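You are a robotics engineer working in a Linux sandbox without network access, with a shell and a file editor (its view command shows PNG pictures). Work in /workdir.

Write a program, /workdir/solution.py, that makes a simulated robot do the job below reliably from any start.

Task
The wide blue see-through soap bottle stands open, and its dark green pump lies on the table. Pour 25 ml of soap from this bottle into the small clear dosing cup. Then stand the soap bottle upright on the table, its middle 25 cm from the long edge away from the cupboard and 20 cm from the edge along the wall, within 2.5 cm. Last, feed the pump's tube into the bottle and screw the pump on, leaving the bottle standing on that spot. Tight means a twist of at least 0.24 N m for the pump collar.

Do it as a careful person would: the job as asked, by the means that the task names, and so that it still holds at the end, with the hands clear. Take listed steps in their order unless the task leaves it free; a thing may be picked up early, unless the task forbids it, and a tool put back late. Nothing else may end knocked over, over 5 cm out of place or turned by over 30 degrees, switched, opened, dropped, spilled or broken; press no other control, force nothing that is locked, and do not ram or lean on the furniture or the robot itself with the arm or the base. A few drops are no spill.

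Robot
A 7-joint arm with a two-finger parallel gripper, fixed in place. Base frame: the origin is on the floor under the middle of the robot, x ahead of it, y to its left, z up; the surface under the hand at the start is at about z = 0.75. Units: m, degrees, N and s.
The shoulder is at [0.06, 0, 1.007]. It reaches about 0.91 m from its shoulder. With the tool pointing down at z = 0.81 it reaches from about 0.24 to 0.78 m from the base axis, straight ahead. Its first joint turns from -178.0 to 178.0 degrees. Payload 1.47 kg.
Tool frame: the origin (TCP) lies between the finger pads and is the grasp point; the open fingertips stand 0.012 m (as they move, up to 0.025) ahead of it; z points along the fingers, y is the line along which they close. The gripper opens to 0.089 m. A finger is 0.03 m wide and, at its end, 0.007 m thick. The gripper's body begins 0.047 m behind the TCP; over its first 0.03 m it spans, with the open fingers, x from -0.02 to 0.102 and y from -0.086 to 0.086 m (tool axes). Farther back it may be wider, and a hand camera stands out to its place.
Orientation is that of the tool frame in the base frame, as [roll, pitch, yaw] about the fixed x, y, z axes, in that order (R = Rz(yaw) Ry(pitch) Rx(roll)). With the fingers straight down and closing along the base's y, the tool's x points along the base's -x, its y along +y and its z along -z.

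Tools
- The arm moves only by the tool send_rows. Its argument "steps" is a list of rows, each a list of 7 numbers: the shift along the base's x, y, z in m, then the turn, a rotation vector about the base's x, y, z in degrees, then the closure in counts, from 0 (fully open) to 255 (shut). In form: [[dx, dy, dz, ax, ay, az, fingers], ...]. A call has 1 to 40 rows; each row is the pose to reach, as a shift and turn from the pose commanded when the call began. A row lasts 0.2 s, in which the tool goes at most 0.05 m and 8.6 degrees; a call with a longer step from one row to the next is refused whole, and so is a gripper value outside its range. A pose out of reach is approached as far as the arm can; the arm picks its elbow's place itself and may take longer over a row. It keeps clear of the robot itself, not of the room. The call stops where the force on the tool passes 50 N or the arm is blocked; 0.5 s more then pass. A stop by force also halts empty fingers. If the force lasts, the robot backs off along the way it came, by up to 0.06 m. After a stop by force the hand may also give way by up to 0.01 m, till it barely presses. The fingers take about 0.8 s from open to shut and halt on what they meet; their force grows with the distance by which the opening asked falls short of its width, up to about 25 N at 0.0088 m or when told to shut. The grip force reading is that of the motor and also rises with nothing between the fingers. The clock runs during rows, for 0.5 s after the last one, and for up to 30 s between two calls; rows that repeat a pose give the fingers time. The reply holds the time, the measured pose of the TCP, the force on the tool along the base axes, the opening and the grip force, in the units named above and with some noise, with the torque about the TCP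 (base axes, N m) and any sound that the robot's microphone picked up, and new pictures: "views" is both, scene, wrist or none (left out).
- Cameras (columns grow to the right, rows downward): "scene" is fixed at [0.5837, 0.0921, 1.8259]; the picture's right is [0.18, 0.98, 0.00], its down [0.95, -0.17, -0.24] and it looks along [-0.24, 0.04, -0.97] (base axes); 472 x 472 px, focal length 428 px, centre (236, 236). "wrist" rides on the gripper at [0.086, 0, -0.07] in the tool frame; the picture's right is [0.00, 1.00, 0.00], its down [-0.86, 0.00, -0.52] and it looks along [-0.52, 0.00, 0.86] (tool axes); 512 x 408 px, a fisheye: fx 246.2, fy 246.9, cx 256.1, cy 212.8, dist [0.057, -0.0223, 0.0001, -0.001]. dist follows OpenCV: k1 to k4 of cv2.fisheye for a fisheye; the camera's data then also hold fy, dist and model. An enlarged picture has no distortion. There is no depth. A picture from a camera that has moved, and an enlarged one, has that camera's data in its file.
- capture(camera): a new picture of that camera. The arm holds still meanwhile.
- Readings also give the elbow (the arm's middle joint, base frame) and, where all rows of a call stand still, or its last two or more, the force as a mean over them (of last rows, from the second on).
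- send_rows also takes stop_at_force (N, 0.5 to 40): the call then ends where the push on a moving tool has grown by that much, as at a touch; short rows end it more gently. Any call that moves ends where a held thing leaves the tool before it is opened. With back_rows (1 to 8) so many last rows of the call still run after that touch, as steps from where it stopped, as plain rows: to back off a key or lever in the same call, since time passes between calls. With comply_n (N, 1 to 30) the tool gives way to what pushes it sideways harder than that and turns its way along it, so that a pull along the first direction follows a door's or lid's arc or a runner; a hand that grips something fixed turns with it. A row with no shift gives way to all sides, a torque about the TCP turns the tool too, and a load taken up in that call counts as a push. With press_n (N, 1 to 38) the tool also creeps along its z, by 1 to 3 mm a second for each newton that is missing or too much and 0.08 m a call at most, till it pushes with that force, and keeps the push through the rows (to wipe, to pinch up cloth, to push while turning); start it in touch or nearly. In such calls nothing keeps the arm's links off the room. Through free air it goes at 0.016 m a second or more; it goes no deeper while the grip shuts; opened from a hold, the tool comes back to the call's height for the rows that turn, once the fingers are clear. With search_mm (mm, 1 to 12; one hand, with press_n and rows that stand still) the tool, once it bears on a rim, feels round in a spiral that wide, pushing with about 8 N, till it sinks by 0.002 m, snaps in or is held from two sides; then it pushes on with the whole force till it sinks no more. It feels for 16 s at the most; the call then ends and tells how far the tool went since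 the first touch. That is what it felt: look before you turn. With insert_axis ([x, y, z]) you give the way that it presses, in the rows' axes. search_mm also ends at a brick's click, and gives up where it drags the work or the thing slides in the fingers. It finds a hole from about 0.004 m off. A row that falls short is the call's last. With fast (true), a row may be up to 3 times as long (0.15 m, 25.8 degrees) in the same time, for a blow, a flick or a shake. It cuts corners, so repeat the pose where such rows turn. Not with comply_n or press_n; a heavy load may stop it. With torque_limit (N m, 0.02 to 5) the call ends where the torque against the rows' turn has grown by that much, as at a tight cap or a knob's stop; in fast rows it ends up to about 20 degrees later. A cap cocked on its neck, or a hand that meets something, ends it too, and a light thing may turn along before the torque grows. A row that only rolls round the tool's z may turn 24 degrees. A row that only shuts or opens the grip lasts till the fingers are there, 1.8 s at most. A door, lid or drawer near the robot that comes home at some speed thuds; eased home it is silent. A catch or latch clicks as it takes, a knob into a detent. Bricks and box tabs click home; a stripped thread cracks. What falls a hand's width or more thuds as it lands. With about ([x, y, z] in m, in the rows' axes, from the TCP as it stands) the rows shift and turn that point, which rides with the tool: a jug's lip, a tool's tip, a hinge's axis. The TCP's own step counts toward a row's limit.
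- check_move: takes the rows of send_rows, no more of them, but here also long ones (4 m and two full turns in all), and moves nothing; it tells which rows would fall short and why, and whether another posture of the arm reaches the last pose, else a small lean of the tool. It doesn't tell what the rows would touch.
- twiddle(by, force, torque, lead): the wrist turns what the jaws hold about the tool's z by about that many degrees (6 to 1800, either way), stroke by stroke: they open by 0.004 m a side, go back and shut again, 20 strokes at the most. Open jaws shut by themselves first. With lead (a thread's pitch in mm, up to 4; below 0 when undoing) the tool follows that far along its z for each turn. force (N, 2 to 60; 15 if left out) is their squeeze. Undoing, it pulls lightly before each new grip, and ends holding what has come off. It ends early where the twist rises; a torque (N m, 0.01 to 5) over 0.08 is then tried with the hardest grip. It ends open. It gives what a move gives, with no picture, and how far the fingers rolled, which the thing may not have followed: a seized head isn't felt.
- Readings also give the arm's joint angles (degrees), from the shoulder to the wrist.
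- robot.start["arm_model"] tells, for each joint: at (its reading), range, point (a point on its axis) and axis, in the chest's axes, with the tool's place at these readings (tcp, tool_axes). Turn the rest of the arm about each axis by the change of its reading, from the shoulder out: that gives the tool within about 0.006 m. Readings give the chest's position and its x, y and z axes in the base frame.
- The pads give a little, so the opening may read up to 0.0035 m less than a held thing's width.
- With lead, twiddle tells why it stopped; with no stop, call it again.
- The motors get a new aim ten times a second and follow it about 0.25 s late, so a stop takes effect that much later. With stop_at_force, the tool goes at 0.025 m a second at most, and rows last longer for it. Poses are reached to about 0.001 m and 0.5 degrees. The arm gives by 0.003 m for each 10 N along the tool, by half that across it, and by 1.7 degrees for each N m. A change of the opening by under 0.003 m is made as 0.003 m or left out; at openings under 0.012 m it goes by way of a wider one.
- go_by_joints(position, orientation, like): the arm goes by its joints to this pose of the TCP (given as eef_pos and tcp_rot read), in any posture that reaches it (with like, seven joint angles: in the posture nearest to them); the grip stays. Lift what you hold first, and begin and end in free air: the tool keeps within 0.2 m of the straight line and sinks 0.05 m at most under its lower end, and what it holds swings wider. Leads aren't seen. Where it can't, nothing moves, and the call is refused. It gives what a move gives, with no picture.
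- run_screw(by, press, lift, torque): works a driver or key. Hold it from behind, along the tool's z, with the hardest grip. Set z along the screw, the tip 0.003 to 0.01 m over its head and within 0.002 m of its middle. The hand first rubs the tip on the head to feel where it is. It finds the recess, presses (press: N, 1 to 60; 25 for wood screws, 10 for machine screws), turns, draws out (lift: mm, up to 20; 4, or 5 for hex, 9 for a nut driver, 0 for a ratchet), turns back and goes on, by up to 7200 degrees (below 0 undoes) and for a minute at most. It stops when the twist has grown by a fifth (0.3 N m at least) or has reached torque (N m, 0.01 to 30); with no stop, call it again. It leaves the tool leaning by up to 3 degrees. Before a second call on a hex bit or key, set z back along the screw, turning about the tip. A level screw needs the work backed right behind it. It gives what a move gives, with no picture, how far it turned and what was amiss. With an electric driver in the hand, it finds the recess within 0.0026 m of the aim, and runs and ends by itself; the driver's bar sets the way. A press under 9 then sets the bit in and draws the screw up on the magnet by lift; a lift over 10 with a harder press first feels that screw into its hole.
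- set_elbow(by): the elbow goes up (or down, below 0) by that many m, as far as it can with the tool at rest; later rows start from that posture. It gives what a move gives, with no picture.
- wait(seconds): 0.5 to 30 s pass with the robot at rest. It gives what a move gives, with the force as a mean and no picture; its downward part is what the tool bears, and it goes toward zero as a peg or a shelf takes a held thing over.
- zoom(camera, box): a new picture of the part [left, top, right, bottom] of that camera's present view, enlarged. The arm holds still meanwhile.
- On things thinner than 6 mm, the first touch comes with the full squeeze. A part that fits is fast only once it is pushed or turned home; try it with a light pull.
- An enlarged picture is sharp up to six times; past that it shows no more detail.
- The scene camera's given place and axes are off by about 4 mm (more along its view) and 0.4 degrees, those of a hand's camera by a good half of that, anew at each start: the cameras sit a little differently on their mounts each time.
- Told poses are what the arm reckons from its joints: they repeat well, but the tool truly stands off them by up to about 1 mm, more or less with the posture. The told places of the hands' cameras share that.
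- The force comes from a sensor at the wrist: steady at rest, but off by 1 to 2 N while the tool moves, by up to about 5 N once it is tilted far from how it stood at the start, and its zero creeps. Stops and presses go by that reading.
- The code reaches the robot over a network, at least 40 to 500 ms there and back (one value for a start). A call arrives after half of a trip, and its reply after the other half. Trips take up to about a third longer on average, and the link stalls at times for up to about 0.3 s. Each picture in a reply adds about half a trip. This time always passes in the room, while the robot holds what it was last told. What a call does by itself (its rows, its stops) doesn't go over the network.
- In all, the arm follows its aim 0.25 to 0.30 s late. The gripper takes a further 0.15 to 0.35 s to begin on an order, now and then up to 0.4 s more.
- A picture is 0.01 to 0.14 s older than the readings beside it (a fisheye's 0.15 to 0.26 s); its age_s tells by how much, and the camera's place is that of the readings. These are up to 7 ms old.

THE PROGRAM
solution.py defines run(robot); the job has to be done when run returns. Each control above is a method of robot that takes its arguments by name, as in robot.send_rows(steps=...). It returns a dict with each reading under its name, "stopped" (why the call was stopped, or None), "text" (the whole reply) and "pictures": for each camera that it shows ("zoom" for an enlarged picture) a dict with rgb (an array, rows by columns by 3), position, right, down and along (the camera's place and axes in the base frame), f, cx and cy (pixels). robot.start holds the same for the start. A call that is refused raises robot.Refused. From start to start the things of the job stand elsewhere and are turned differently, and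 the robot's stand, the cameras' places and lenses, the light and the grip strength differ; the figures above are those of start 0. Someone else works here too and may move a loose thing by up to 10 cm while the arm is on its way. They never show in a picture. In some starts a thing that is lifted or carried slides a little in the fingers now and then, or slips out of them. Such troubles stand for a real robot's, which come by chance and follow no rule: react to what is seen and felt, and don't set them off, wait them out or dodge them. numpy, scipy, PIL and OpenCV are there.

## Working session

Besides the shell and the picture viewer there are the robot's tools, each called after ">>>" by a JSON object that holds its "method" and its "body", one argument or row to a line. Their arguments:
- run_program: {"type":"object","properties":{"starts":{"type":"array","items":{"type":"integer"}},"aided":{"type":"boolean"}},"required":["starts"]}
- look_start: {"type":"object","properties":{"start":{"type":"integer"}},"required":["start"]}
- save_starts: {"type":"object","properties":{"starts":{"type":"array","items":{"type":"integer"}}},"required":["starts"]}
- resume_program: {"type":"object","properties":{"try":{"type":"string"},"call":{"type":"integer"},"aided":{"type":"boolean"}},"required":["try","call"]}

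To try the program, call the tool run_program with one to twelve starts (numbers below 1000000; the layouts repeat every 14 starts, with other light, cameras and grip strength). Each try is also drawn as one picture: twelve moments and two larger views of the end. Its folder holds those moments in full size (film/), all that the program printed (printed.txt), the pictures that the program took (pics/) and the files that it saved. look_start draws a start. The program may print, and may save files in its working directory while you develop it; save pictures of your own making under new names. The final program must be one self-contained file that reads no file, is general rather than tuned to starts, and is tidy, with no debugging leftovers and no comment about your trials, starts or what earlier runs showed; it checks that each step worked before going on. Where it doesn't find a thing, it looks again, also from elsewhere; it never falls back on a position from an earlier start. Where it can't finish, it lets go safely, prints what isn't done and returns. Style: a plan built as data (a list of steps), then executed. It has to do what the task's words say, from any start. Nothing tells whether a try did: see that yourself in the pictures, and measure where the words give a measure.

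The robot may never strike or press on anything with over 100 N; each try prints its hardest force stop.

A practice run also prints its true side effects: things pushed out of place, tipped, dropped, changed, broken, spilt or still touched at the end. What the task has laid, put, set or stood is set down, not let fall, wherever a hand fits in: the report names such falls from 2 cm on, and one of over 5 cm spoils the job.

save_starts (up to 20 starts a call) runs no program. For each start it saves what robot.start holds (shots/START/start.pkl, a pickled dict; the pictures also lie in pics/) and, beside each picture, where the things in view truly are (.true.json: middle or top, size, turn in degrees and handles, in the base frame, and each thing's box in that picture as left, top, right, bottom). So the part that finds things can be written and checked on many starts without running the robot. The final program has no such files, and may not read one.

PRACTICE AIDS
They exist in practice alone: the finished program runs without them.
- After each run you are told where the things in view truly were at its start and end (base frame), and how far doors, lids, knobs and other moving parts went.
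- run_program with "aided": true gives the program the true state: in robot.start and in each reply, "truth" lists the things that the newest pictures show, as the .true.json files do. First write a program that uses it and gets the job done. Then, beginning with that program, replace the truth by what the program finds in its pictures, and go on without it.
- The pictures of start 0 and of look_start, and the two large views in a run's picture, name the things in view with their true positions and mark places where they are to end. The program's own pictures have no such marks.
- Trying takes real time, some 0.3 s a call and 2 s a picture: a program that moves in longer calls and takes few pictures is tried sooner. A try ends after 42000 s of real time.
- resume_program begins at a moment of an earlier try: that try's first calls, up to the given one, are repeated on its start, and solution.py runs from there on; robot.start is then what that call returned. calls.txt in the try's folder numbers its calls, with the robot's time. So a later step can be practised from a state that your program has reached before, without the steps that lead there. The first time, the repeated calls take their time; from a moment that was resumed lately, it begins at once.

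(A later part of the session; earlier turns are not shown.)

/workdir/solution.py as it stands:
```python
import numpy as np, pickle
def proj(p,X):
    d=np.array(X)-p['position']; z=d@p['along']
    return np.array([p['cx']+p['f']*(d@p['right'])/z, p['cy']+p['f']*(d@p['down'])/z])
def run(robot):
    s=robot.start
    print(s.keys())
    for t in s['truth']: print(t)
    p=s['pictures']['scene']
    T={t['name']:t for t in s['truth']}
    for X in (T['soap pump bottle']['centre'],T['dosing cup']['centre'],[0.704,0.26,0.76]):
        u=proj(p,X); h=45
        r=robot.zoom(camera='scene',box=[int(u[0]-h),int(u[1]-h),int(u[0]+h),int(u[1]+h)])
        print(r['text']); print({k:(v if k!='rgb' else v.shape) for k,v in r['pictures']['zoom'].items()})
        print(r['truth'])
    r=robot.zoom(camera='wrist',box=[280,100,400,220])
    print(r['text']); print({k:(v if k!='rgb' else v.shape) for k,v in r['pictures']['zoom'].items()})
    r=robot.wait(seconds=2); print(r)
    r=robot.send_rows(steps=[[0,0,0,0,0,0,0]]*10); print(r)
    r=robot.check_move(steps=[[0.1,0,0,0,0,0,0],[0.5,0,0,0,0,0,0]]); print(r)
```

```bash
cd /workdir; ls runs/003_start2 runs/003_start2/pics; cat runs/003_start2/calls.txt; cut -c1-900 runs/003_start2/printed.txt | grep -v "^\[{'name\|^{'name"; python3 -c "
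import cv2,glob,numpy as np
L=[cv2.imread(f) for f in sorted(glob.glob('runs/003_start2/pics/*zoom*.png'))]
print([l.shape for l in L])
h=max(l.shape[0] for l in L)
cv2.imwrite('dev/t.png',np.hstack([cv2.copyMakeBorder(l,0,h-l.shape[0],0,0,0) for l in L]))"
```

```text
runs/003_start2:
calls.txt
film
film.png
pics
printed.txt
solution.py

runs/003_start2/pics:
000_scene.json
000_scene.png
000_wrist.json
000_wrist.png
001_zoom.json
001_zoom.png
002_zoom.json
002_zoom.png
003_zoom.json
003_zoom.png
004_zoom.json
004_zoom.png
1 0.1 s zoom
2 0.2 s zoom
3 0.3 s zoom
4 0.5 s zoom
5 3.1 s wait
6 5.7 s send_rows
7 5.8 s check_move
dict_keys(['stopped', 'text', 't', 'eef_pos', 'tcp_rot', 'force', 'ft_torque', 'grip_width', 'finger_force', 'joint angles', 'elbow', 'chest position', 'chest axes', 'truth', 'pictures', 'arm_model'])
5.24 times; it has an f, cx and cy of its own
{'position': array([0.7221, 0.2186, 1.7342]), 'right': array([-0.0079,  1.    ,  0.    ]), 'down': array([ 0.9524,  0.0075, -0.3046]), 'along': array([-0.3046, -0.0024, -0.9525]), 'f': 2859.1, 'cx': 325.2, 'cy': -31.5, 'age_s': 0.021, 'rgb': (472, 472, 3)}
5.24 times; it has an f, cx and cy of its own
{'position': array([0.7221, 0.2186, 1.7342]), 'right': array([-0.0079,  1.    ,  0.    ]), 'down': array([ 0.9524,  0.0075, -0.3046]), 'along': array([-0.3046, -0.0024, -0.9525]), 'f': 2859.1, 'cx': 865.3, 'cy': -73.4, 'age_s': 0.018, 'rgb': (472, 472, 3)}
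5.24 times; it has an f, cx and cy of its own
{'position': array([0.7221, 0.2186, 1.7342]), 'right': array([-0.0079,  1.    ,  0.    ]), 'down': array([ 0.9524,  0.0075, -0.3046]), 'along': array([-0.3046, -0.0024, -0.9525]), 'f': 2859.1, 'cx': 110.1, 'cy': -618.8, 'age_s': 0.048, 'rgb': (472, 472, 3)}
3.47 times; it has an f, cx and cy of its own
{'position': array([0.3764, 0.0601, 1.1001]), 'right': array([3.e-04, 1.e+00, 5.e-04]), 'down': array([ 8.565e-01, -6.000e-04,  5.162e-01]), 'along': array([ 5.162e-01,  3.000e-04, -8.565e-01]), 'f': 853.4, 'cx': -83.4, 'cy': 474.7, 'age_s': 0.201, 'rgb': (512, 512, 3)}
{'stopped': None, 'text': 't: 3.1\neef_pos: [0.4616, 0.0607, 1.0297]\ntcp_rot: [-180.0, 0.0, 180.0]\nforce: [0.0, 0.0, 0.1]\nmean force: [-0.04, -0.02, 0.05]\nft_torque: [0.01, 0.0, 0.0]\ngrip_width: 0.0888\nfinger_force: 0.1\njoint angles: [88.1, -38.6, -61.1, 119.0, -33.4, 83.4, -142.3]\nelbow: [0.1, -0.1651, 1.252]\nchest position: [0.0, 0.0001, 1.0069]\nchest axes: [[1.0, 0.0, 0.0], [0.0, 1.0, 0.0], [0.0, 0.0, 1.0]]', 't': 3.1, 'eef_pos': [0.4616, 0.0607, 1.0297], 'tcp_rot': [-180.0, 0.0, 180.0], 'force': [0.0, 0.0, 0.1], 'mean force': [-0.04, -0.02, 0.05], 'ft_torque': [0.01, 0.0, 0.0], 'grip_width': 0.0888, 'finger_force': 0.1, 'joint angles': [88.1, -38.6, -61.1, 119.0, -33.4, 83.4, -142.3], 'elbow': [0.1, -0.1651, 1.252], 'chest position': [0.0, 0.0001, 1.0069], 'chest axes': [[1.0, 0.0, 0.0], [0.0, 1.0, 0.0], [0.0, 0.0, 1.0]], 'truth': [{'name': 'soap pump bottle', 'centre': [0.
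{'stopped': None, 'text': "t: 5.7\neef_pos: [0.4616, 0.0607, 1.0297]\ntcp_rot: [-180.0, 0.0, 180.0]\nforce: [-0.1, 0.0, 0.0]\nmean force: [-0.04, -0.02, 0.04]\nft_torque: [0.0, -0.01, 0.0]\ngrip_width: 0.0888\nfinger_force: 0.0\njoint angles: [88.1, -38.6, -61.1, 119.0, -33.4, 83.4, -142.3]\nelbow: [0.1, -0.1651, 1.252]\njoints allow a turn about the tool's z of: [340.0, -60.0]\nchest position: [0.0, 0.0001, 1.0069]\nchest axes: [[1.0, 0.0, 0.0], [0.0, 1.0, 0.0], [0.0, 0.0, 1.0]]", 't': 5.7, 'eef_pos': [0.4616, 0.0607, 1.0297], 'tcp_rot': [-180.0, 0.0, 180.0], 'force': [-0.1, 0.0, 0.0], 'mean force': [-0.04, -0.02, 0.04], 'ft_torque': [0.0, -0.01, 0.0], 'grip_width': 0.0888, 'finger_force': 0.0, 'joint angles': [88.1, -38.6, -61.1, 119.0, -33.4, 83.4, -142.3], 'elbow': [0.1, -0.1651, 1.252], "joints allow a turn about the tool's z of": [340.0, -60.0], 'chest position': [0.0, 0.0001, 1.00
{'stopped': None, 'text': 'would fall short: row 2 (row 2: joint 1 at its end (1 is at the shoulder); short by 0.238 m and 0.0 degrees; no clear posture reaches the last pose from here)', 'would fall short': 'row 2 (row 2: joint 1 at its end (1 is at the shoulder); short by 0.238 m and 0.0 degrees; no clear posture reaches the last pose from here)', 'truth': [{'name': 'soap pump bottle', 'centre': [0.521, 0.189, 0.817], 'size': [0.065, 0.065, 0.134], 'yaw': -136.0, 'tilt': 0, 'foot_top_z': [0.75, 0.884]}, {'name': 'dosing cup', 'centre': [0.529, 0.003, 0.774], 'size': [0.049, 0.049, 0.048], 'yaw': 134.0, 'tilt': 0, 'foot_top_z': [0.75, 0.798]}, {'name': 'table top', 'top': [0.75, 0.025, 0.75], 'size': [0.89, 1.21], 'yaw': 0.0}, {'name': 'jar lid', 'centre': [0.64, -0.15, 0.779], 'size': [0.045, 0.044, 0.012], 'yaw': 0.0, 'tilt': 0, 'foot_top_z': [0.773, 0.785]}, {'name': 'travel jar', 'c
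[(472, 472, 3), (472, 472, 3), (472, 472, 3), (512, 512, 3)]
```

View /workdir/dev/t.png

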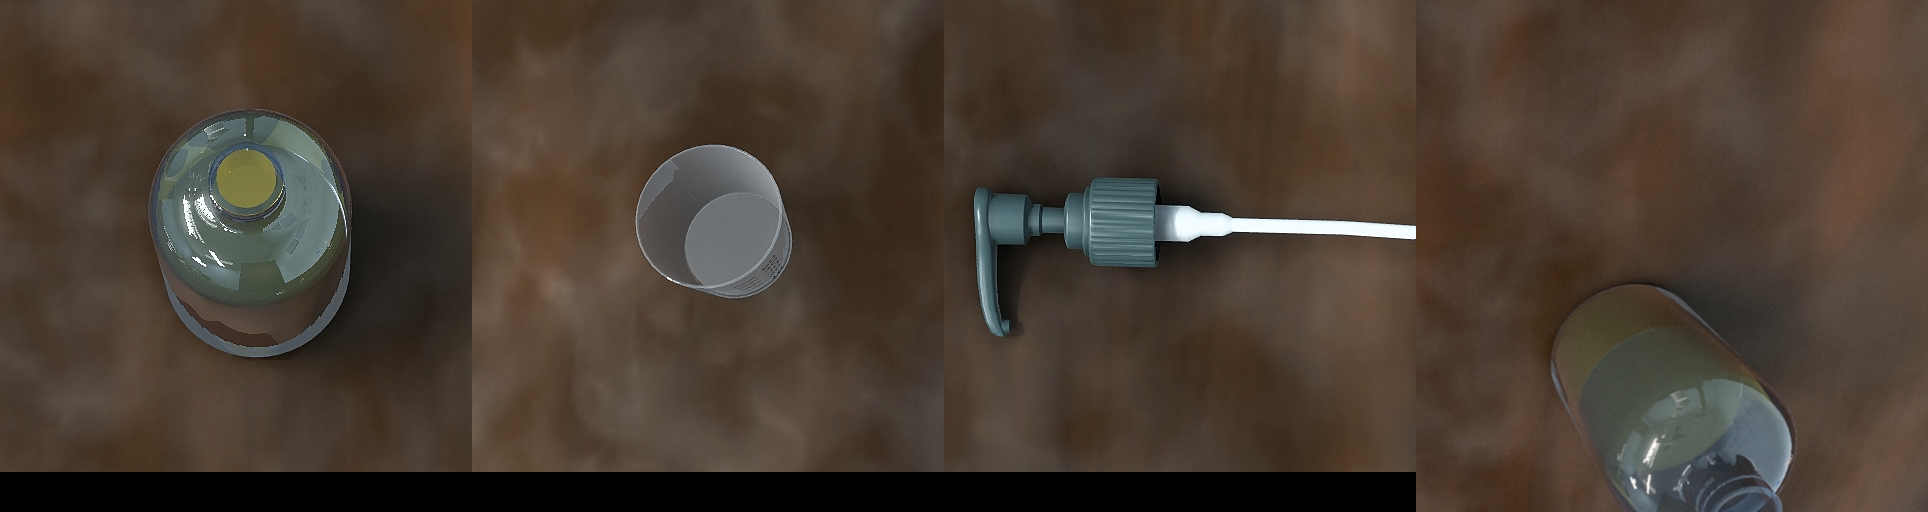

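```bash
cd /workdir; cat > dev/base.py <<'E'
import math
import cv2
import numpy as np
from scipy.spatial.transform import Rotation as Rot

UP = np.array([0.0, 0.0, 1.0])

def unit(v):
    v = np.asarray(v, float)
    return v / np.linalg.norm(v)

def turn(axis, deg):
    return Rot.from_rotvec(unit(axis) * math.radians(deg)).as_matrix()

def heading(deg):
    return np.array([math.cos(math.radians(deg)), math.sin(math.radians(deg)), 0.0])

def hand(azimuth, pitch):
    """Tool axes: fingers toward `azimuth`, `pitch` below level, camera on the upper/forward side."""
    h, p = heading(azimuth), math.radians(pitch)
    z = h * math.cos(p) - UP * math.sin(p)
    x = h * math.sin(p) + UP * math.cos(p)
    return np.column_stack([x, np.cross(z, x), z])

def rodrigues(k, a):
    c, s = math.cos(a), math.sin(a)
    x, y, z = k
    t = 1 - c
    return np.array([[c + x*x*t, x*y*t - z*s, x*z*t + y*s], [x*y*t + z*s, c + y*y*t, y*z*t - x*s], [x*z*t - y*s, y*z*t + x*s, c + z*z*t]])

class Kin:
    def __init__(self, start):
        m = start['arm_model']
        o = np.array(start['chest position'])
        self.at = np.array(m['at']); self.lim = np.array(m['range'])
        self.pt = np.array(m['point']) + o
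        self.ax = np.array([unit(a) for a in m['axis']])
        self.tcp = np.array(m['tcp']) + o
        self.R = Rot.from_matrix(np.array(m['tool_axes']).T).as_matrix()
    def fk(self, q):
        R, t = np.eye(3), np.zeros(3)
        P, A = np.empty((7, 3)), np.empty((7, 3))
        d = np.radians(np.asarray(q) - self.at)
        for i in range(7):
            P[i], A[i] = R @ self.pt[i] + t, R @ self.ax[i]
            R = R @ rodrigues(self.ax[i], d[i])
            t = P[i] - R @ self.pt[i]
        return R @ self.tcp + t, R @ self.R, P, A
    def ik(self, p, R, q, n=30):
        q = np.array(q, float)
        for _ in range(n):
            p0, R0, P, A = self.fk(q)
            e = np.r_[p - p0, 0.3 * cv2.Rodrigues(R @ R0.T)[0].ravel()]
            size = np.linalg.norm(e)
            if size < 3e-4:
                return q
            J = np.vstack([np.cross(A, p0 - P).T, 0.3 * A.T])
            dq = J.T @ np.linalg.solve(J @ J.T + 2e-4 * np.eye(6), e * min(1, 0.08 / size))
            q = np.clip(q + np.degrees(dq), self.lim[:, 0], self.lim[:, 1])
        return None
E
cat > dev/t1.py <<'E'
import sys; sys.path.insert(0,'dev')
from base import *
import pickle
np.set_printoptions(precision=3,suppress=True,linewidth=150)
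S=[pickle.load(open(f'shots/{i}/start.pkl','rb')) for i in range(14)]
K=Kin(S[0])
for s in S[:4]:
    p,R,P,A=K.fk(s['joint angles']); print(p-s['eef_pos'],Rot.from_matrix(R).as_euler('xyz',True),P[3]-s['elbow'])
p,R,P,A=K.fk(np.zeros(7)); print(p,R,P,A,sep='\n')
for b in ([0.521,0.189],[0.276,0.19],[0.31,0.141],[0.39,0.07],[0.665,0.468],[0.48,0.45]):
    a0=math.degrees(math.atan2(b[1],b[0]-0.06))
    for da in (-120,-90,-60,-30,0,30,60,90):
        p=np.array([*b,0.82]); R=hand(a0+da,25)
        best=None
        for seed in ([a0,0,0,50,0,-30,0],[a0-da/2,10,0,40,da/2,-20,-da/2],[a0-da/2,10,0,40,-da,60,da]):
            q=K.ik(p,R,seed,80)
            if q is not None: print(b,da,q.round(0),K.fk(q)[2][4]);break
        else: print(b,da,None)
E
python3 dev/t1.py
```

```text
[-0. -0.  0.] [179.976  -0.05  179.894] [-0. -0. -0.]
[ 0.    -0.001  0.   ] [-179.981    0.1    179.893] [-0. -0.  0.]
[ 0. -0.  0.] [-179.958    0.012  179.97 ] [ 0.001  0.001 -0.   ]
[ 0. -0. -0.] [-179.966   -0.033  179.94 ] [ 0. -0. -0.]
[-0.041 -0.     1.889]
[[-1. -0.  0.]
 [ 0. -1. -0.]
 [ 0. -0.  1.]]
[[ 0.06  -0.     1.007]
 [ 0.06  -0.     1.007]
 [ 0.06  -0.     1.3  ]
 [ 0.113 -0.     1.3  ]
 [ 0.035 -0.     1.643]
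 [ 0.035 -0.     1.643]
 [-0.041 -0.     1.74 ]]
[[ 0.  0.  1.]
 [ 0.  1.  0.]
 [ 0.  0.  1.]
 [ 0.  1.  0.]
 [ 0. -0.  1.]
 [ 0.  1.  0.]
 [ 0. -0.  1.]]
[0.521, 0.189] -120 None
[0.521, 0.189] -90 [ 40.  73.  13.  60. 113. -95. -39.] [0.471 0.437 0.871]
[0.521, 0.189] -60 [ 25.  58.  32. 107.  82. -89. -24.] [0.339 0.368 0.861]
[0.521, 0.189] -30 [ 17.  46.  30. 137.  51. -80. -15.] [0.271 0.242 0.858]
[0.521, 0.189] 0 [ 22.  38.   0. 151.   0. -74.  -0.] [0.284 0.092 0.855]
[0.521, 0.189] 30 [ 27.  46. -30. 137. -51. -80.  15.] [ 0.381 -0.025  0.858]
[0.521, 0.189] 60 [ 20.  58. -32. 107. -82. -89.  24.] [ 0.517 -0.066  0.861]
[0.521, 0.189] 90 [   5.   73.  -13.   60. -113.  -95.   39.] [ 0.66  -0.023  0.871]
[0.276, 0.19] -120 [ 47.  57.  26. 104. 136. -95.   2.] [0.223 0.44  0.855]
[0.276, 0.19] -90 [ 46.  55.  39. 126. 116. -95.   9.] [0.098 0.374 0.856]
[0.276, 0.19] -60 [ 63.  44.  29. 149. 101. -82.  13.] [0.029 0.255 0.857]
[0.276, 0.19] -30 [  0. -70. 136. 166. 137.  -5.  -5.] [0.024 0.146 0.856]
[0.276, 0.19] 0 None
[0.276, 0.19] 30 [  82.  -70. -137.  166. -137.   -5.    5.] [ 0.2   -0.054  0.856]
[0.276, 0.19] 60 [  20.   44.  -29.  149. -101.  -82.  -13.] [ 0.309 -0.063  0.857]
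[0.276, 0.19] 90 [  37.   55.  -39.  126. -116.  -95.   -9.] [ 0.436 -0.01   0.856]
[0.31, 0.141] -120 [ 35.  57.  26. 104. 136. -95.   3.] [0.309 0.397 0.855]
[0.31, 0.141] -90 [ 34.  55.  39. 126. 116. -95.   9.] [0.174 0.357 0.856]
[0.31, 0.141] -60 [ 52.  43.  28. 149. 102. -82.  13.] [0.082 0.256 0.857]
[0.31, 0.141] -30 [-11. -70. 136. 165. 137.  -5.  -6.] [0.054 0.151 0.856]
[0.31, 0.141] 0 None
[0.31, 0.141] 30 [  70.  -70. -136.  166. -138.   -5.    6.] [ 0.187 -0.083  0.856]
[0.31, 0.141] 60 [   7.   44.  -29.  149. -102.  -82.  -13.] [ 0.29  -0.114  0.857]
[0.31, 0.141] 90 [  25.   55.  -39.  126. -116.  -95.   -9.] [ 0.425 -0.087  0.856]
[0.39, 0.07] -120 None
[0.39, 0.07] -90 [ 18.  56.  33. 115. 113. -95.  -1.] [0.338 0.321 0.855]
[0.39, 0.07] -60 [ 15.  52.  40. 142.  90. -95.   6.] [0.213 0.255 0.856]
[0.39, 0.07] -30 [-65. -53. 139. 174.  58. -38.  54.] [0.14  0.087 0.883]
[0.39, 0.07] 0 None
[0.39, 0.07] 30 [  89.  -53. -139.  174.  -58.  -38.  -54.] [ 0.169 -0.047  0.884]
[0.39, 0.07] 60 [  9.  52. -40. 142. -90. -95.  -6.] [ 0.304 -0.171  0.856]
[0.39, 0.07] 90 [   6.   56.  -33.  115. -113.  -95.    1.] [ 0.444 -0.18   0.855]
[0.665, 0.468] -120 None
[0.665, 0.468] -90 None
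[0.665, 0.468] -60 None
[0.665, 0.468] -30 [ 49.  76.  13.  51.  77. -47. -64.] [0.42  0.504 0.894]
[0.665, 0.468] 0 [ 38.  58.   0.  93.   0. -36.  -0.] [0.463 0.311 0.855]
[0.665, 0.468] 30 [ 27.  75. -13.  51. -77. -47.  64.] [0.638 0.222 0.894]
[0.665, 0.468] 60 None
[0.665, 0.468] 90 None
[0.48, 0.45] -120 None
[0.48, 0.45] -90 [ 36. 118. 117.  73. 167. 142.  99.] [0.269 0.544 0.935]
[0.48, 0.45] -60 [ 56.  73.  28.  64.  81. -83. -50.] [0.255 0.562 0.88 ]
[0.48, 0.45] -30 [ 49.  52.  21. 111.  54. -65. -27.] [0.229 0.41  0.863]
[0.48, 0.45] 0 [ 47.  43.   0. 129.   0. -58.  -0.] [0.305 0.263 0.855]
[0.48, 0.45] 30 [ 45.  52. -21. 112. -54. -65.  27.] [0.457 0.196 0.863]
[0.48, 0.45] 60 [ 38.  73. -28.  64. -81. -83.  50.] [0.607 0.233 0.88 ]
[0.48, 0.45] 90 [  59.  115. -114.   73. -172.  142. -101.] [0.588 0.247 0.938]
```

```bash
cd /workdir; cat > dev/exp_common.py <<'E'

np.set_printoptions(precision=4, suppress=True, linewidth=170)
class Arm:
    def __init__(self, robot):
        self.robot = robot
        self.grip = 0
        self.note(robot.start)
    def note(self, r):
        if 'eef_pos' in r:
            self.p = np.array(r['eef_pos']); self.R = Rot.from_euler('xyz', r['tcp_rot'], degrees=True).as_matrix()
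            self.q = np.array(r['joint angles']); self.last = r
        return r
    def call(self, name, **k):
        return self.note(getattr(self.robot, name)(**k))
    def rows(self, poses):
        return [[*map(float, p - self.p), *map(float, np.degrees(Rot.from_matrix(R @ self.R.T).as_rotvec())), self.grip] for p, R in poses]
    def line(self, p, R=None, step=0.03, deg=5, a=None):
        p0, R0 = a or (self.p, self.R)
        R = R0 if R is None else R
        rv = Rot.from_matrix(R @ R0.T).as_rotvec()
        n = max(1, math.ceil(1.5*max(np.linalg.norm(p - p0) / step, np.degrees(np.linalg.norm(rv)) / deg)))
        s = np.arange(1, n + 1) / n; s = s*s*(3-2*s)
        return [(p0 + (p - p0) * t, Rot.from_rotvec(rv * t).as_matrix() @ R0) for t in s]
    def follow(self, poses, **k):
        for i in range(0, len(poses), 40):
            r = self.call('send_rows', steps=self.rows(poses[i:i+40]), **k)
            if r['stopped']:
                print('STOPPED', r['stopped']); break
        return r
    def go(self, p, R=None, step=0.03, deg=5, **k):
        return self.follow(self.line(np.array(p, float), R, step, deg), **k)
    def fingers(self, g, n=1, **k):
        self.grip = g
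        return self.call('send_rows', steps=[[0,0,0,0,0,0,g]]*n, **k)
    def joints(self, p, R, like):
        return self.call('go_by_joints', position=[*map(float,p)], orientation=[*map(float,Rot.from_matrix(R).as_euler('xyz', degrees=True))], like=[*map(float,like)])
    def say(self, tag):
        r = self.last
        print(tag, 't', r['t'], r['eef_pos'], r['tcp_rot'], 'q', r['joint angles'], 'F', r.get('mean force', r['force']), 'T', r['ft_torque'], 'w', r['grip_width'], r['finger_force'], r['stopped'], {k:v for k,v in r.items() if k not in KNOWN})
KNOWN = {'stopped','text','t','eef_pos','tcp_rot','force','ft_torque','grip_width','finger_force','joint angles','elbow','chest position','chest axes','truth','pictures','arm_model','mean force',"joints allow a turn about the tool's z of"}
def proj(p, X):
    d = np.atleast_2d(X) - p['position']
    c = d @ np.array([p['right'], p['down'], p['along']]).T
    if p.get('model') == 'fisheye':
        r = np.hypot(c[:,0], c[:,1]); th = np.arctan2(r, c[:,2]); k = p['dist']
        td = th*(1+k[0]*th**2+k[1]*th**4+k[2]*th**6+k[3]*th**8) / np.maximum(r,1e-12)
        return np.c_[p['cx']+p['f']*c[:,0]*td, p['cy']+p['fy']*c[:,1]*td]
    return np.c_[p['cx']+p['f']*c[:,0]/c[:,2], p['cy']+p['f']*c[:,1]/c[:,2]]
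def zoom_at(robot, cam, pic, X, h):
    u = proj(pic, X)[0]; H, W = pic['rgb'].shape[:2]
    x = min(max(u[0], h), W-h); y = min(max(u[1], h), H-h)
    return robot.zoom(camera=cam, box=[int(x-h), int(y-h), int(x+h), int(y+h)])
def truth(r, name):
    for t in r.get('truth', []):
        if t['name'] == name: return t
E
cat > dev/e1.py <<'E'
def run(robot):
    A = Arm(robot); K = Kin(robot.start); sc = robot.start['pictures']['scene']
    b = np.array(truth(robot.start,'soap pump bottle')['centre']); c = np.array(truth(robot.start,'dosing cup')['centre'])
    az = math.degrees(math.atan2(b[1], b[0]-0.06)); TH = 35
    R = hand(az, TH); g = np.array([b[0], b[1], 0.75+0.078]) - 0.004*R[:,2]
    pre = g - 0.09*heading(az) + 0.03*UP
    hi = pre + 0.13*UP
    q = K.ik(hi, R, [az,0,0,110,0,-40,0], 80); print(q)
    print(A.joints(hi, R, q)['text']); A.say('hi')
    A.go(pre, views='both'); A.say('pre')
    r = A.last; print(truth(r,'soap pump bottle'))
    b = np.array(truth(r,'soap pump bottle')['centre']); g = np.array([b[0], b[1], 0.75+0.078]) - 0.004*R[:,2]
    zoom_at(robot,'wrist',r['pictures']['wrist'],b,100)
    zoom_at(robot,'scene',sc,pre,70)
    A.call('wait', seconds=2); A.say('empty')
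    A.go(g-0.06*heading(az)); A.go(g, views='both'); A.say('at')
    A.fingers(255, views='wrist'); A.say('shut')
    zoom_at(robot,'scene',sc,g,70)
    A.go(g+0.08*UP, views='both'); A.say('lift')
    A.call('wait', seconds=2); A.say('held'); print(truth(A.last,'soap pump bottle'))
    c = np.array(truth(A.last,'dosing cup')['centre'])
    # lip in tool frame
    lip = R.T @ (np.array([b[0], b[1], 0.884]) + 0.010*heading(az) - g)
    az2 = 0
    def pose(t):
        Rr = hand(az2, TH+t)
        z = max(0.798+0.02, 0.765 + 0.134*math.cos(math.radians(t)) + 0.0225*math.sin(math.radians(t)), 0.81+0.03*math.cos(math.radians(t))+0.0225*math.sin(math.radians(t)) if t<70 else 0)
        back = 0.004 + 0.06*max(0, 1-t/50)
        return np.array([c[0], c[1], z]) - back*heading(az2) - Rr@lip, Rr
    A.go(pose(0)[0]+0.06*UP, pose(0)[1], views='both'); A.say('near')
    A.follow([pose(t) for t in np.arange(0,45.1,3)][:1] and A.line(*pose(0)) + [pose(t) for t in np.arange(3,45.1,3)], views='both'); A.say('45')
    A.follow([pose(t) for t in np.arange(47,55.1,2)], views='both'); A.say('55')
E
cat > dev/mk.sh <<'E'
#!/bin/bash
cd /workdir; cat dev/base.py dev/exp_common.py "$@" > solution.py
E
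chmod +x dev/mk.sh; dev/mk.sh dev/e1.py
cat > dev/mont.py <<'E'
import sys,glob,cv2,numpy as np,os
# mont.py cols height files...
cols=int(sys.argv[1]); h=int(sys.argv[2]); L=[]
for f in sys.argv[3:]:
    im=cv2.imread(f); im=cv2.resize(im,(int(im.shape[1]*h/im.shape[0]),h),interpolation=cv2.INTER_AREA)
    cv2.putText(im,os.path.basename(f)[:-4],(3,14),0,0.45,(0,255,255),1); L.append(im)
rows=[np.hstack(L[i:i+cols]) for i in range(0,len(L),cols)]
W=max(r.shape[1] for r in rows)
cv2.imwrite('/workdir/dev/t.png',np.vstack([cv2.copyMakeBorder(r,0,0,0,W-r.shape[1],0) for r in rows]))
E
```

```text
(no output)
```

>>> {"method": "run_program", "body": {
  "starts": [2],
  "aided": true
}}

```text
start 2: the program ran to its end; ended at 27 s after 14 calls; force stops 0; side effects: soap bottle tipped; soap bottle is still touched; picture: runs/004_start2/film.png
truly, at the start (base frame, m): soap pump bottle middle [0.521, 0.189, 0.817], turned -136.0 degrees; dosing cup middle [0.529, 0.003, 0.774], turned 134.0 degrees; table top top [0.75, 0.025, 0.75], turned 0.0 degrees; jar lid middle [0.64, -0.15, 0.779], turned 0.0 degrees; travel jar middle [0.64, -0.15, 0.766], turned 0.0 degrees; soap pump middle [0.706, 0.201, 0.76], slid to -0.0 (shut 0.0, open 0.011); pump swivel middle [0.703, 0.222, 0.763], turned to -0.0 degrees (shut 0.0, open 360.0); pump collar middle [0.704, 0.289, 0.771], turned 0.0 degrees; bottle cap middle [0.65, -0.28, 0.831], turned -85.0 degrees
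truly, at the end (base frame, m): soap pump bottle middle [0.464, 0.002, 0.83], turned -147.0 degrees; dosing cup middle [0.529, 0.003, 0.774], turned 134.0 degrees; table top top [0.75, 0.025, 0.75], turned 0.0 degrees; jar lid middle [0.64, -0.15, 0.779], turned 0.0 degrees; travel jar middle [0.64, -0.15, 0.766], turned 0.0 degrees; soap pump middle [0.706, 0.201, 0.76], slid to -0.0 (shut 0.0, open 0.011); pump swivel middle [0.703, 0.222, 0.763], turned to -0.0 degrees (shut 0.0, open 360.0); sponge middle [0.77, -0.15, 0.766]; pump collar middle [0.704, 0.289, 0.771], turned 0.0 degrees
truly, parts that move: soap pump slides from 0 (shut) to 11 (open) mm: -0 at the start, -0 to -0 on the way, -0 at the end; pump swivel turns from 0 (shut) to 360 (open) degrees: -0 at the start, -0 to -0 on the way, -0 at the end; white spray button slides from 0 (shut) to 5 (open) mm: -0 at the start, -0 to -0 on the way, -0 at the end; blue spray button slides from 0 (shut) to 5 (open) mm: -0 at the start, -0 to -0 on the way, -0 at the end
[ 22.2934 -34.7278  -0.0551 173.8115  -0.0495 -14.0755   0.0047]
t: 3.6
eef_pos: [0.4349, 0.1537, 0.9896]
tcp_rot: [179.8, -54.8, 22.2]
force: [-0.5, -0.8, -0.2]
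ft_torque: [0.08, -0.07, 0.07]
grip_width: 0.0888
finger_force: 0.0
joint angles: [23.1, -34.6, 1.1, 173.7, 5.2, -13.9, -3.5]
elbow: [-0.0541, -0.047, 1.278]
chest position: [0.0, 0.0001, 1.0069]
chest axes: [[1.0, 0.0, 0.0], [0.0, 1.0, 0.0], [0.0, 0.0, 1.0]]
hi t 3.6 [0.4349, 0.1537, 0.9896] [179.8, -54.8, 22.2] q [23.1, -34.6, 1.1, 173.7, 5.2, -13.9, -3.5] F [-0.5, -0.8, -0.2] T [0.08, -0.07, 0.07] w 0.0888 0.0 None {}
pre t 5.6 [0.4349, 0.1535, 0.8612] [179.7, -54.9, 22.4] q [21.7, 9.6, 0.8, 173.5, 0.5, -57.9, -0.3] F [-0.5, -0.9, -0.1] T [0.09, -0.07, 0.09] w 0.0888 0.1 None {}
{'name': 'soap pump bottle', 'centre': [0.521, 0.189, 0.817], 'size': [0.065, 0.065, 0.134], 'yaw': -136.0, 'tilt': 0, 'foot_top_z': [0.75, 0.884]}
empty t 8.5 [0.4347, 0.1535, 0.8612] [179.7, -54.8, 22.4] q [21.7, 9.5, 0.8, 173.5, 0.6, -57.9, -0.3] F [-0.47, -0.98, -0.12] T [0.09, -0.07, 0.09] w 0.0888 0.0 None {}
at t 11.2 [0.5185, 0.1876, 0.8309] [179.7, -54.8, 22.4] q [21.5, 24.3, 1.0, 155.0, 0.6, -54.1, -0.7] F [-0.5, -1.1, -0.2] T [0.11, -0.08, 0.1] w 0.0888 0.1 None {}
shut t 13.4 [0.5183, 0.1873, 0.8314] [179.8, -55.0, 22.4] q [21.5, 24.4, 1.0, 155.1, 0.5, -54.4, -0.7] F [-0.79, -1.36, 1.01] T [0.11, 0.09, 0.16] w 0.0624 26.9 None {}
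lift t 15.0 [0.5173, 0.1884, 0.9094] [179.8, -54.8, 22.4] q [21.4, 4.6, 1.4, 158.5, 1.0, -38.0, -0.6] F [-0.7, -1.1, -2.3] T [0.12, -0.11, 0.1] w 0.0624 26.7 None {}
held t 17.7 [0.5175, 0.1884, 0.9097] [179.8, -54.8, 22.4] q [21.4, 4.6, 1.4, 158.5, 0.9, -37.9, -0.6] F [-0.44, -1.16, -2.29] T [0.13, -0.08, 0.12] w 0.0624 26.2 None {}
{'name': 'soap pump bottle', 'centre': [0.521, 0.189, 0.895], 'size': [0.065, 0.065, 0.134], 'yaw': -137.0, 'tilt': 0, 'foot_top_z': [0.828, 0.963]}
near t 20.3 [0.4518, 0.0026, 0.9055] [-179.7, -55.0, -0.2] q [10.7, -10.0, -8.9, 178.3, 3.5, -43.5, -2.5] F [-0.6, -1.8, -2.2] T [0.15, -0.09, 0.23] w 0.0624 26.4 None {}
45 t 24.8 [0.4727, 0.0035, 0.8466] [179.9, -10.2, 0.2] q [-20.3, -5.4, 21.3, 148.2, 3.7, 26.7, -2.3] F [0.0, -0.4, -2.1] T [0.06, -0.07, 0.01] w 0.0624 26.0 None {}
55 t 26.5 [0.4734, 0.0025, 0.8407] [179.8, -0.3, -0.3] q [-20.8, 0.8, 21.2, 139.2, -0.8, 39.8, 1.3] F [0.0, -0.2, -1.9] T [0.02, -0.06, 0.0] w 0.0624 26.6 None {}
```

```bash
cd /workdir; python3 dev/mont.py 4 400 $(ls runs/004_start2/pics/*.png | tail -n +3 | head -16)
```

```text
(no output)
```

View /workdir/dev/t.png

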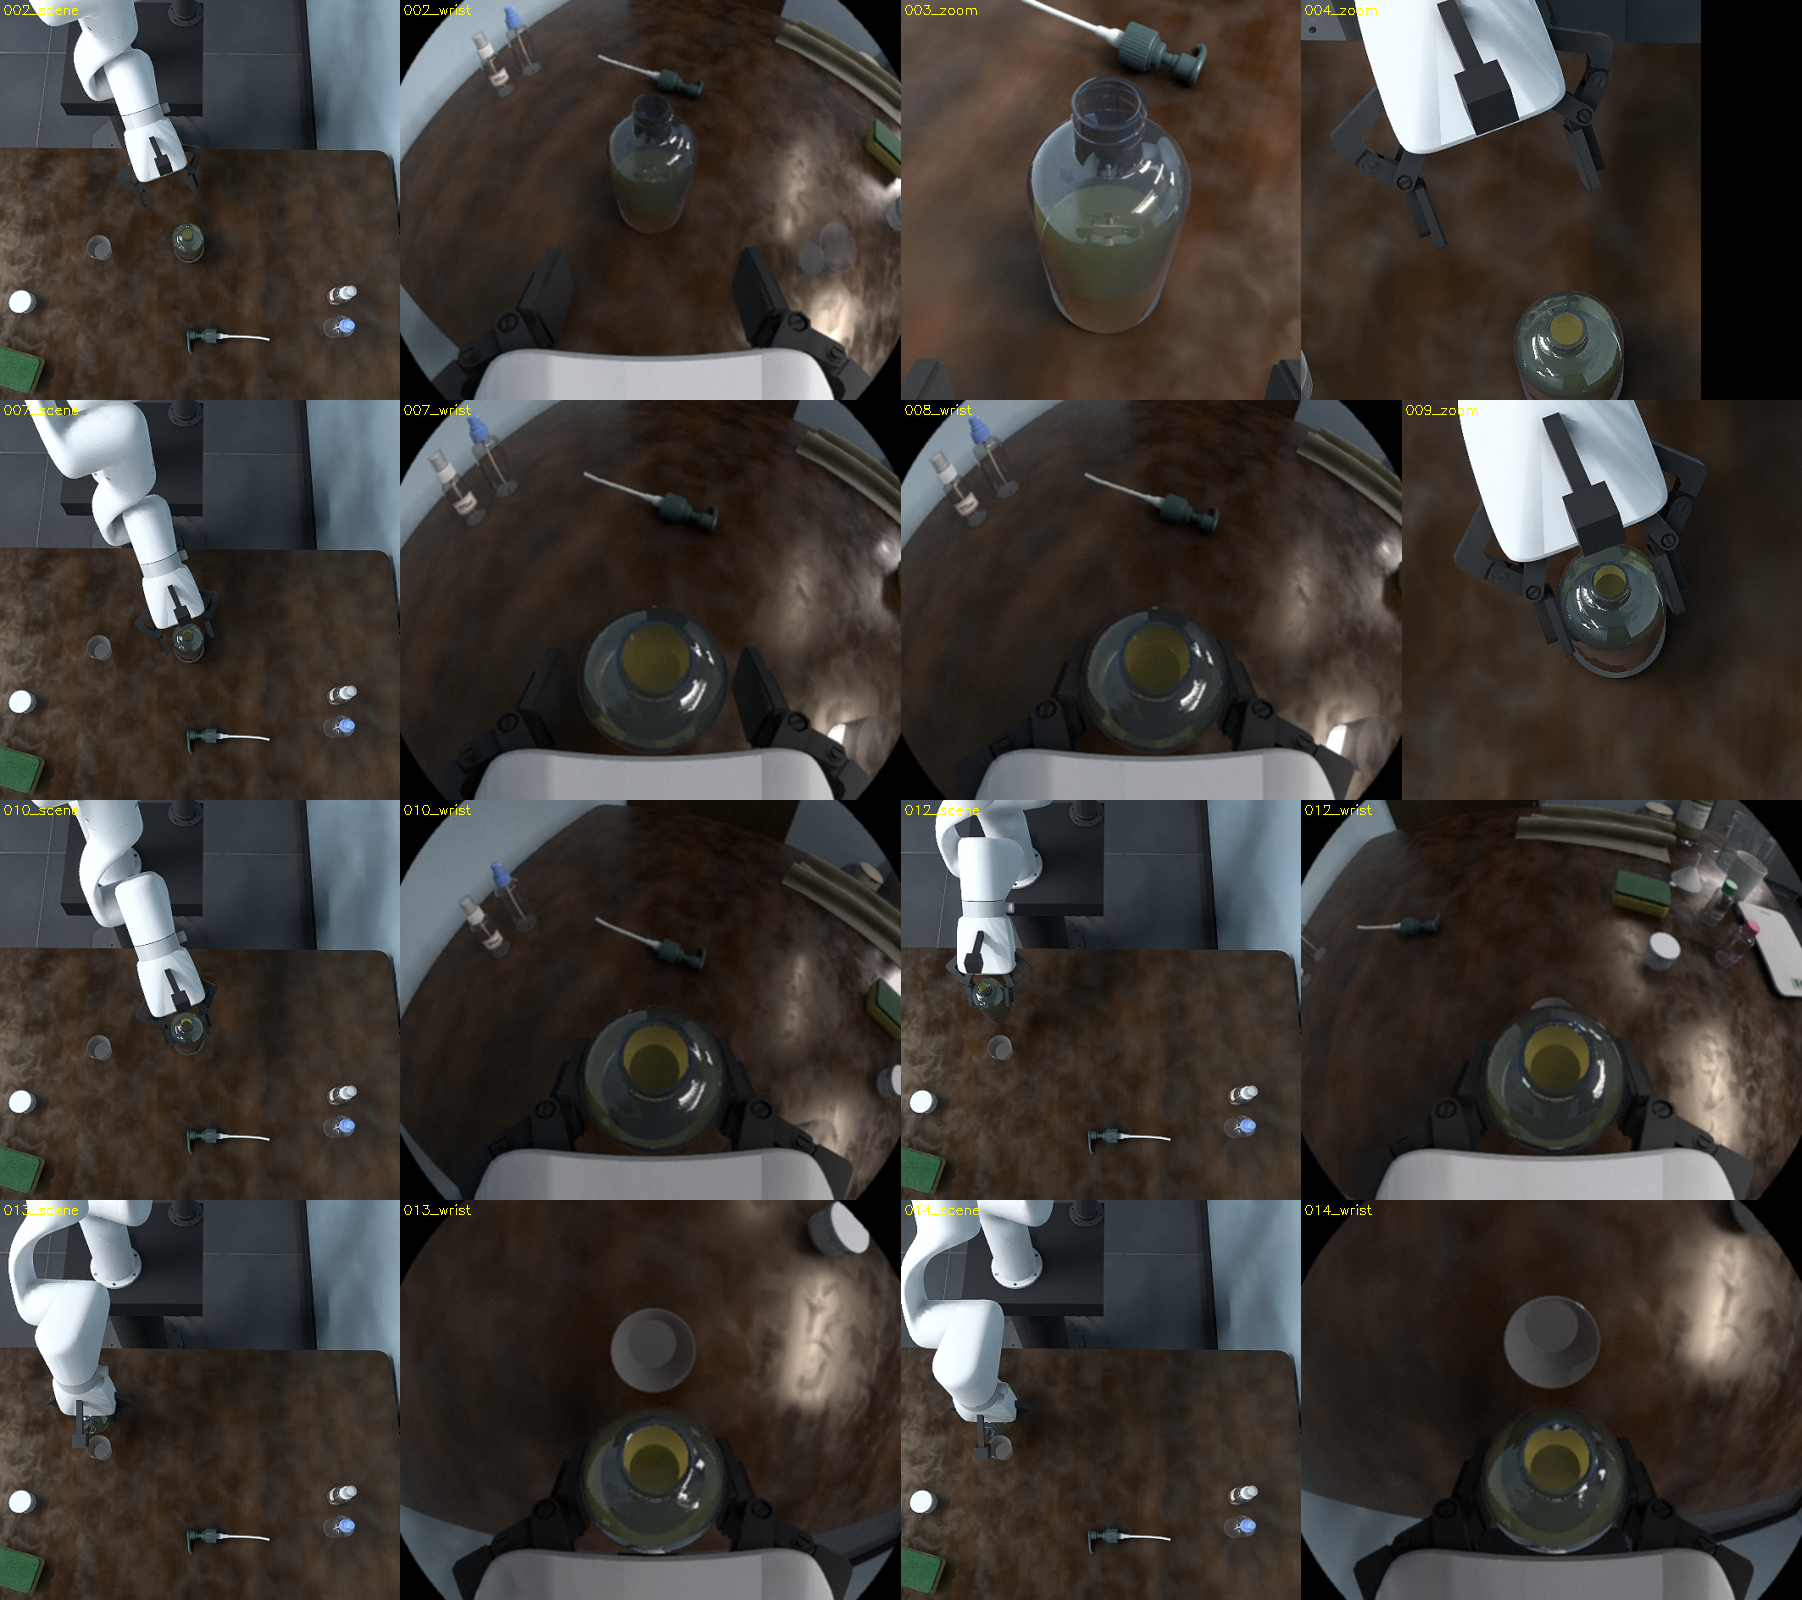

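```bash
cd /workdir; cat > dev/e2.py <<'E'
def run(robot):
    A = Arm(robot); TH=35; az2=0
    R=hand(0,TH); lip = R.T @ (np.array([0.010,0,0.884-0.828-0.002]) + 0.004*R[:,2])
    c=np.array([0.529,0.003])
    def pose(t):
        Rr = hand(az2, TH+t)
        z = max(0.798+0.02, 0.765 + 0.134*math.cos(math.radians(t)) + 0.0225*math.sin(math.radians(t)))
        return np.array([c[0]-0.004, c[1], z]) - Rr@lip, Rr
    for t in np.arange(58,86.1,2):
        A.follow(A.line(*pose(t)), views='wrist'); A.say(f'{t}')
        A.call('wait', seconds=2); print('   ',A.last['mean force'], truth(A.last,'dosing cup'), truth(A.last,'soap pump bottle'))
    r=A.call('capture',camera='wrist')
    zoom_at(robot,'wrist',r['pictures']['wrist'],[*c,0.785],90)
    A.follow([pose(t) for t in np.arange(82,50,-4)], views='both'); A.say('back')
    zoom_at(robot,'wrist',A.last['pictures']['wrist'],[*c,0.785],70)
    A.call('wait', seconds=2); A.say('back')
E
dev/mk.sh dev/e2.py
```

```text
(no output)
```

>>> {"method": "resume_program", "body": {
  "try": "runs/004_start2",
  "call": 14,
  "aided": true
}}

```text
start 2: the program ran to its end; ended at 84 s after 35 calls; force stops 0; side effects: soap bottle tipped; spilled 4 ml or g; dosing cup was pushed out of place; something was spilt; picture: runs/005_start2/film.png
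truly, at the start (base frame, m): soap pump bottle middle [0.521, 0.189, 0.817], turned -136.0 degrees; dosing cup middle [0.529, 0.003, 0.774], turned 134.0 degrees; table top top [0.75, 0.025, 0.75], turned 0.0 degrees; jar lid middle [0.64, -0.15, 0.779], turned 0.0 degrees; travel jar middle [0.64, -0.15, 0.766], turned 0.0 degrees; soap pump middle [0.706, 0.201, 0.76], slid to -0.0 (shut 0.0, open 0.011); pump swivel middle [0.703, 0.222, 0.763], turned to -0.0 degrees (shut 0.0, open 360.0); pump collar middle [0.704, 0.289, 0.771], turned 0.0 degrees; bottle cap middle [0.65, -0.28, 0.831], turned -85.0 degrees
truly, at the end (base frame, m): soap pump bottle middle [0.493, 0.011, 0.781], turned -86.0 degrees; dosing cup middle [0.632, 0.002, 0.774], turned 130.0 degrees; table top top [0.75, 0.025, 0.75], turned 0.0 degrees; jar lid middle [0.64, -0.15, 0.779], turned 0.0 degrees; travel jar middle [0.64, -0.15, 0.766], turned 0.0 degrees; soap pump middle [0.706, 0.201, 0.76], slid to -0.0 (shut 0.0, open 0.011); pump swivel middle [0.703, 0.222, 0.763], turned to -0.0 degrees (shut 0.0, open 360.0); sponge middle [0.77, -0.15, 0.766]; pump collar middle [0.704, 0.289, 0.771], turned 0.0 degrees
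truly, parts that move: soap pump slides from 0 (shut) to 11 (open) mm: -0 at the start, -0 to -0 on the way, -0 at the end; pump swivel turns from 0 (shut) to 360 (open) degrees: -0 at the start, -0 to -0 on the way, -0 at the end; white spray button slides from 0 (shut) to 5 (open) mm: -0 at the start, -0 to -0 on the way, -0 at the end; blue spray button slides from 0 (shut) to 5 (open) mm: -0 at the start, -0 to -0 on the way, -0 at the end
, 0.002, 0.774], 'size': [0.049, 0.049, 0.048], 'yaw': 130.0, 'tilt': 0, 'foot_top_z': [0.75, 0.798]} {'name': 'soap pump bottle', 'centre': [0.493, 0.011, 0.781], 'size': [0.065, 0.065, 0.134], 'yaw': -86.0, 'tilt': 90, 'foot_top_z': [0.742, 0.821]}
80.0 t 66.0 [0.4716, 0.0038, 0.8219] [179.8, 24.8, -0.2] q [-20.1, 21.3, 22.2, 114.9, -7.4, 70.3, 6.7] F [0.5, 0.9, -0.4] T [-0.12, 0.1, 0.05] w 0.0888 0.0 None {}
    [0.49, 0.87, -0.37] {'name': 'dosing cup', 'centre': [0.632, 0.002, 0.774], 'size': [0.049, 0.049, 0.048], 'yaw': 130.0, 'tilt': 0, 'foot_top_z': [0.75, 0.798]} {'name': 'soap pump bottle', 'centre': [0.493, 0.011, 0.781], 'size': [0.065, 0.065, 0.134], 'yaw': -86.0, 'tilt': 90, 'foot_top_z': [0.742, 0.821]}
82.0 t 69.4 [0.4718, 0.0024, 0.8244] [-179.7, 27.2, 0.2] q [-19.9, 23.1, 22.0, 112.2, -7.4, 73.8, 6.2] F [0.4, 0.9, -0.2] T [-0.12, 0.08, 0.05] w 0.0888 0.1 None {}
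    [0.39, 0.86, -0.27] {'name': 'dosing cup', 'centre': [0.632, 0.002, 0.774], 'size': [0.049, 0.049, 0.048], 'yaw': 130.0, 'tilt': 0, 'foot_top_z': [0.75, 0.798]} {'name': 'soap pump bottle', 'centre': [0.493, 0.011, 0.781], 'size': [0.065, 0.065, 0.134], 'yaw': -86.0, 'tilt': 90, 'foot_top_z': [0.742, 0.821]}
84.0 t 72.8 [0.473, 0.0035, 0.8254] [179.7, 29.0, -0.1] q [-19.2, 24.6, 21.8, 110.0, -7.8, 76.3, 7.0] F [0.3, 1.3, -0.6] T [-0.17, 0.08, 0.08] w 0.0888 0.0 None {}
    [0.32, 1.06, -0.44] {'name': 'dosing cup', 'centre': [0.632, 0.002, 0.774], 'size': [0.049, 0.049, 0.048], 'yaw': 130.0, 'tilt': 0, 'foot_top_z': [0.75, 0.798]} {'name': 'soap pump bottle', 'centre': [0.493, 0.011, 0.781], 'size': [0.065, 0.065, 0.134], 'yaw': -86.0, 'tilt': 90, 'foot_top_z': [0.742, 0.821]}
86.0 t 76.3 [0.4724, 0.0032, 0.8272] [-179.7, 30.9, 0.2] q [-19.0, 26.0, 21.7, 108.0, -7.6, 78.9, 6.6] F [0.3, 1.1, -0.7] T [-0.15, 0.09, 0.08] w 0.0888 0.0 None {}
    [0.15, 1.08, -0.53] {'name': 'dosing cup', 'centre': [0.632, 0.002, 0.774], 'size': [0.049, 0.049, 0.048], 'yaw': 130.0, 'tilt': 0, 'foot_top_z': [0.75, 0.798]} {'name': 'soap pump bottle', 'centre': [0.493, 0.011, 0.781], 'size': [0.065, 0.065, 0.134], 'yaw': -86.0, 'tilt': 90, 'foot_top_z': [0.742, 0.821]}
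back t 81.4 [0.4751, 0.0031, 0.8425] [179.9, -0.8, 0.0] q [-22.7, 0.6, 23.2, 139.2, -0.5, 39.5, 0.8] F [-0.4, -0.3, -0.1] T [0.04, -0.05, -0.01] w 0.0888 0.0 None {}
back t 84.2 [0.4751, 0.0031, 0.8422] [179.9, -0.7, 0.0] q [-22.7, 0.7, 23.2, 139.1, -0.5, 39.6, 0.8] F [-0.33, -0.34, -0.05] T [0.04, -0.04, -0.01] w 0.0888 0.1 None {}
```

```bash
cd /workdir; sed -i "s/        self.grip = 0$/        self.grip = 255 if robot.start['finger_force'] > 10 else 0/" dev/exp_common.py; dev/mk.sh dev/e2.py; sed -i "s/print('   ',A.last\['mean force'\], truth.*/print('   ',A.last['mean force'])/" dev/e2.py solution.py; echo "    print(A.last['truth'])" >> solution.py
```

```text
(no output)
```

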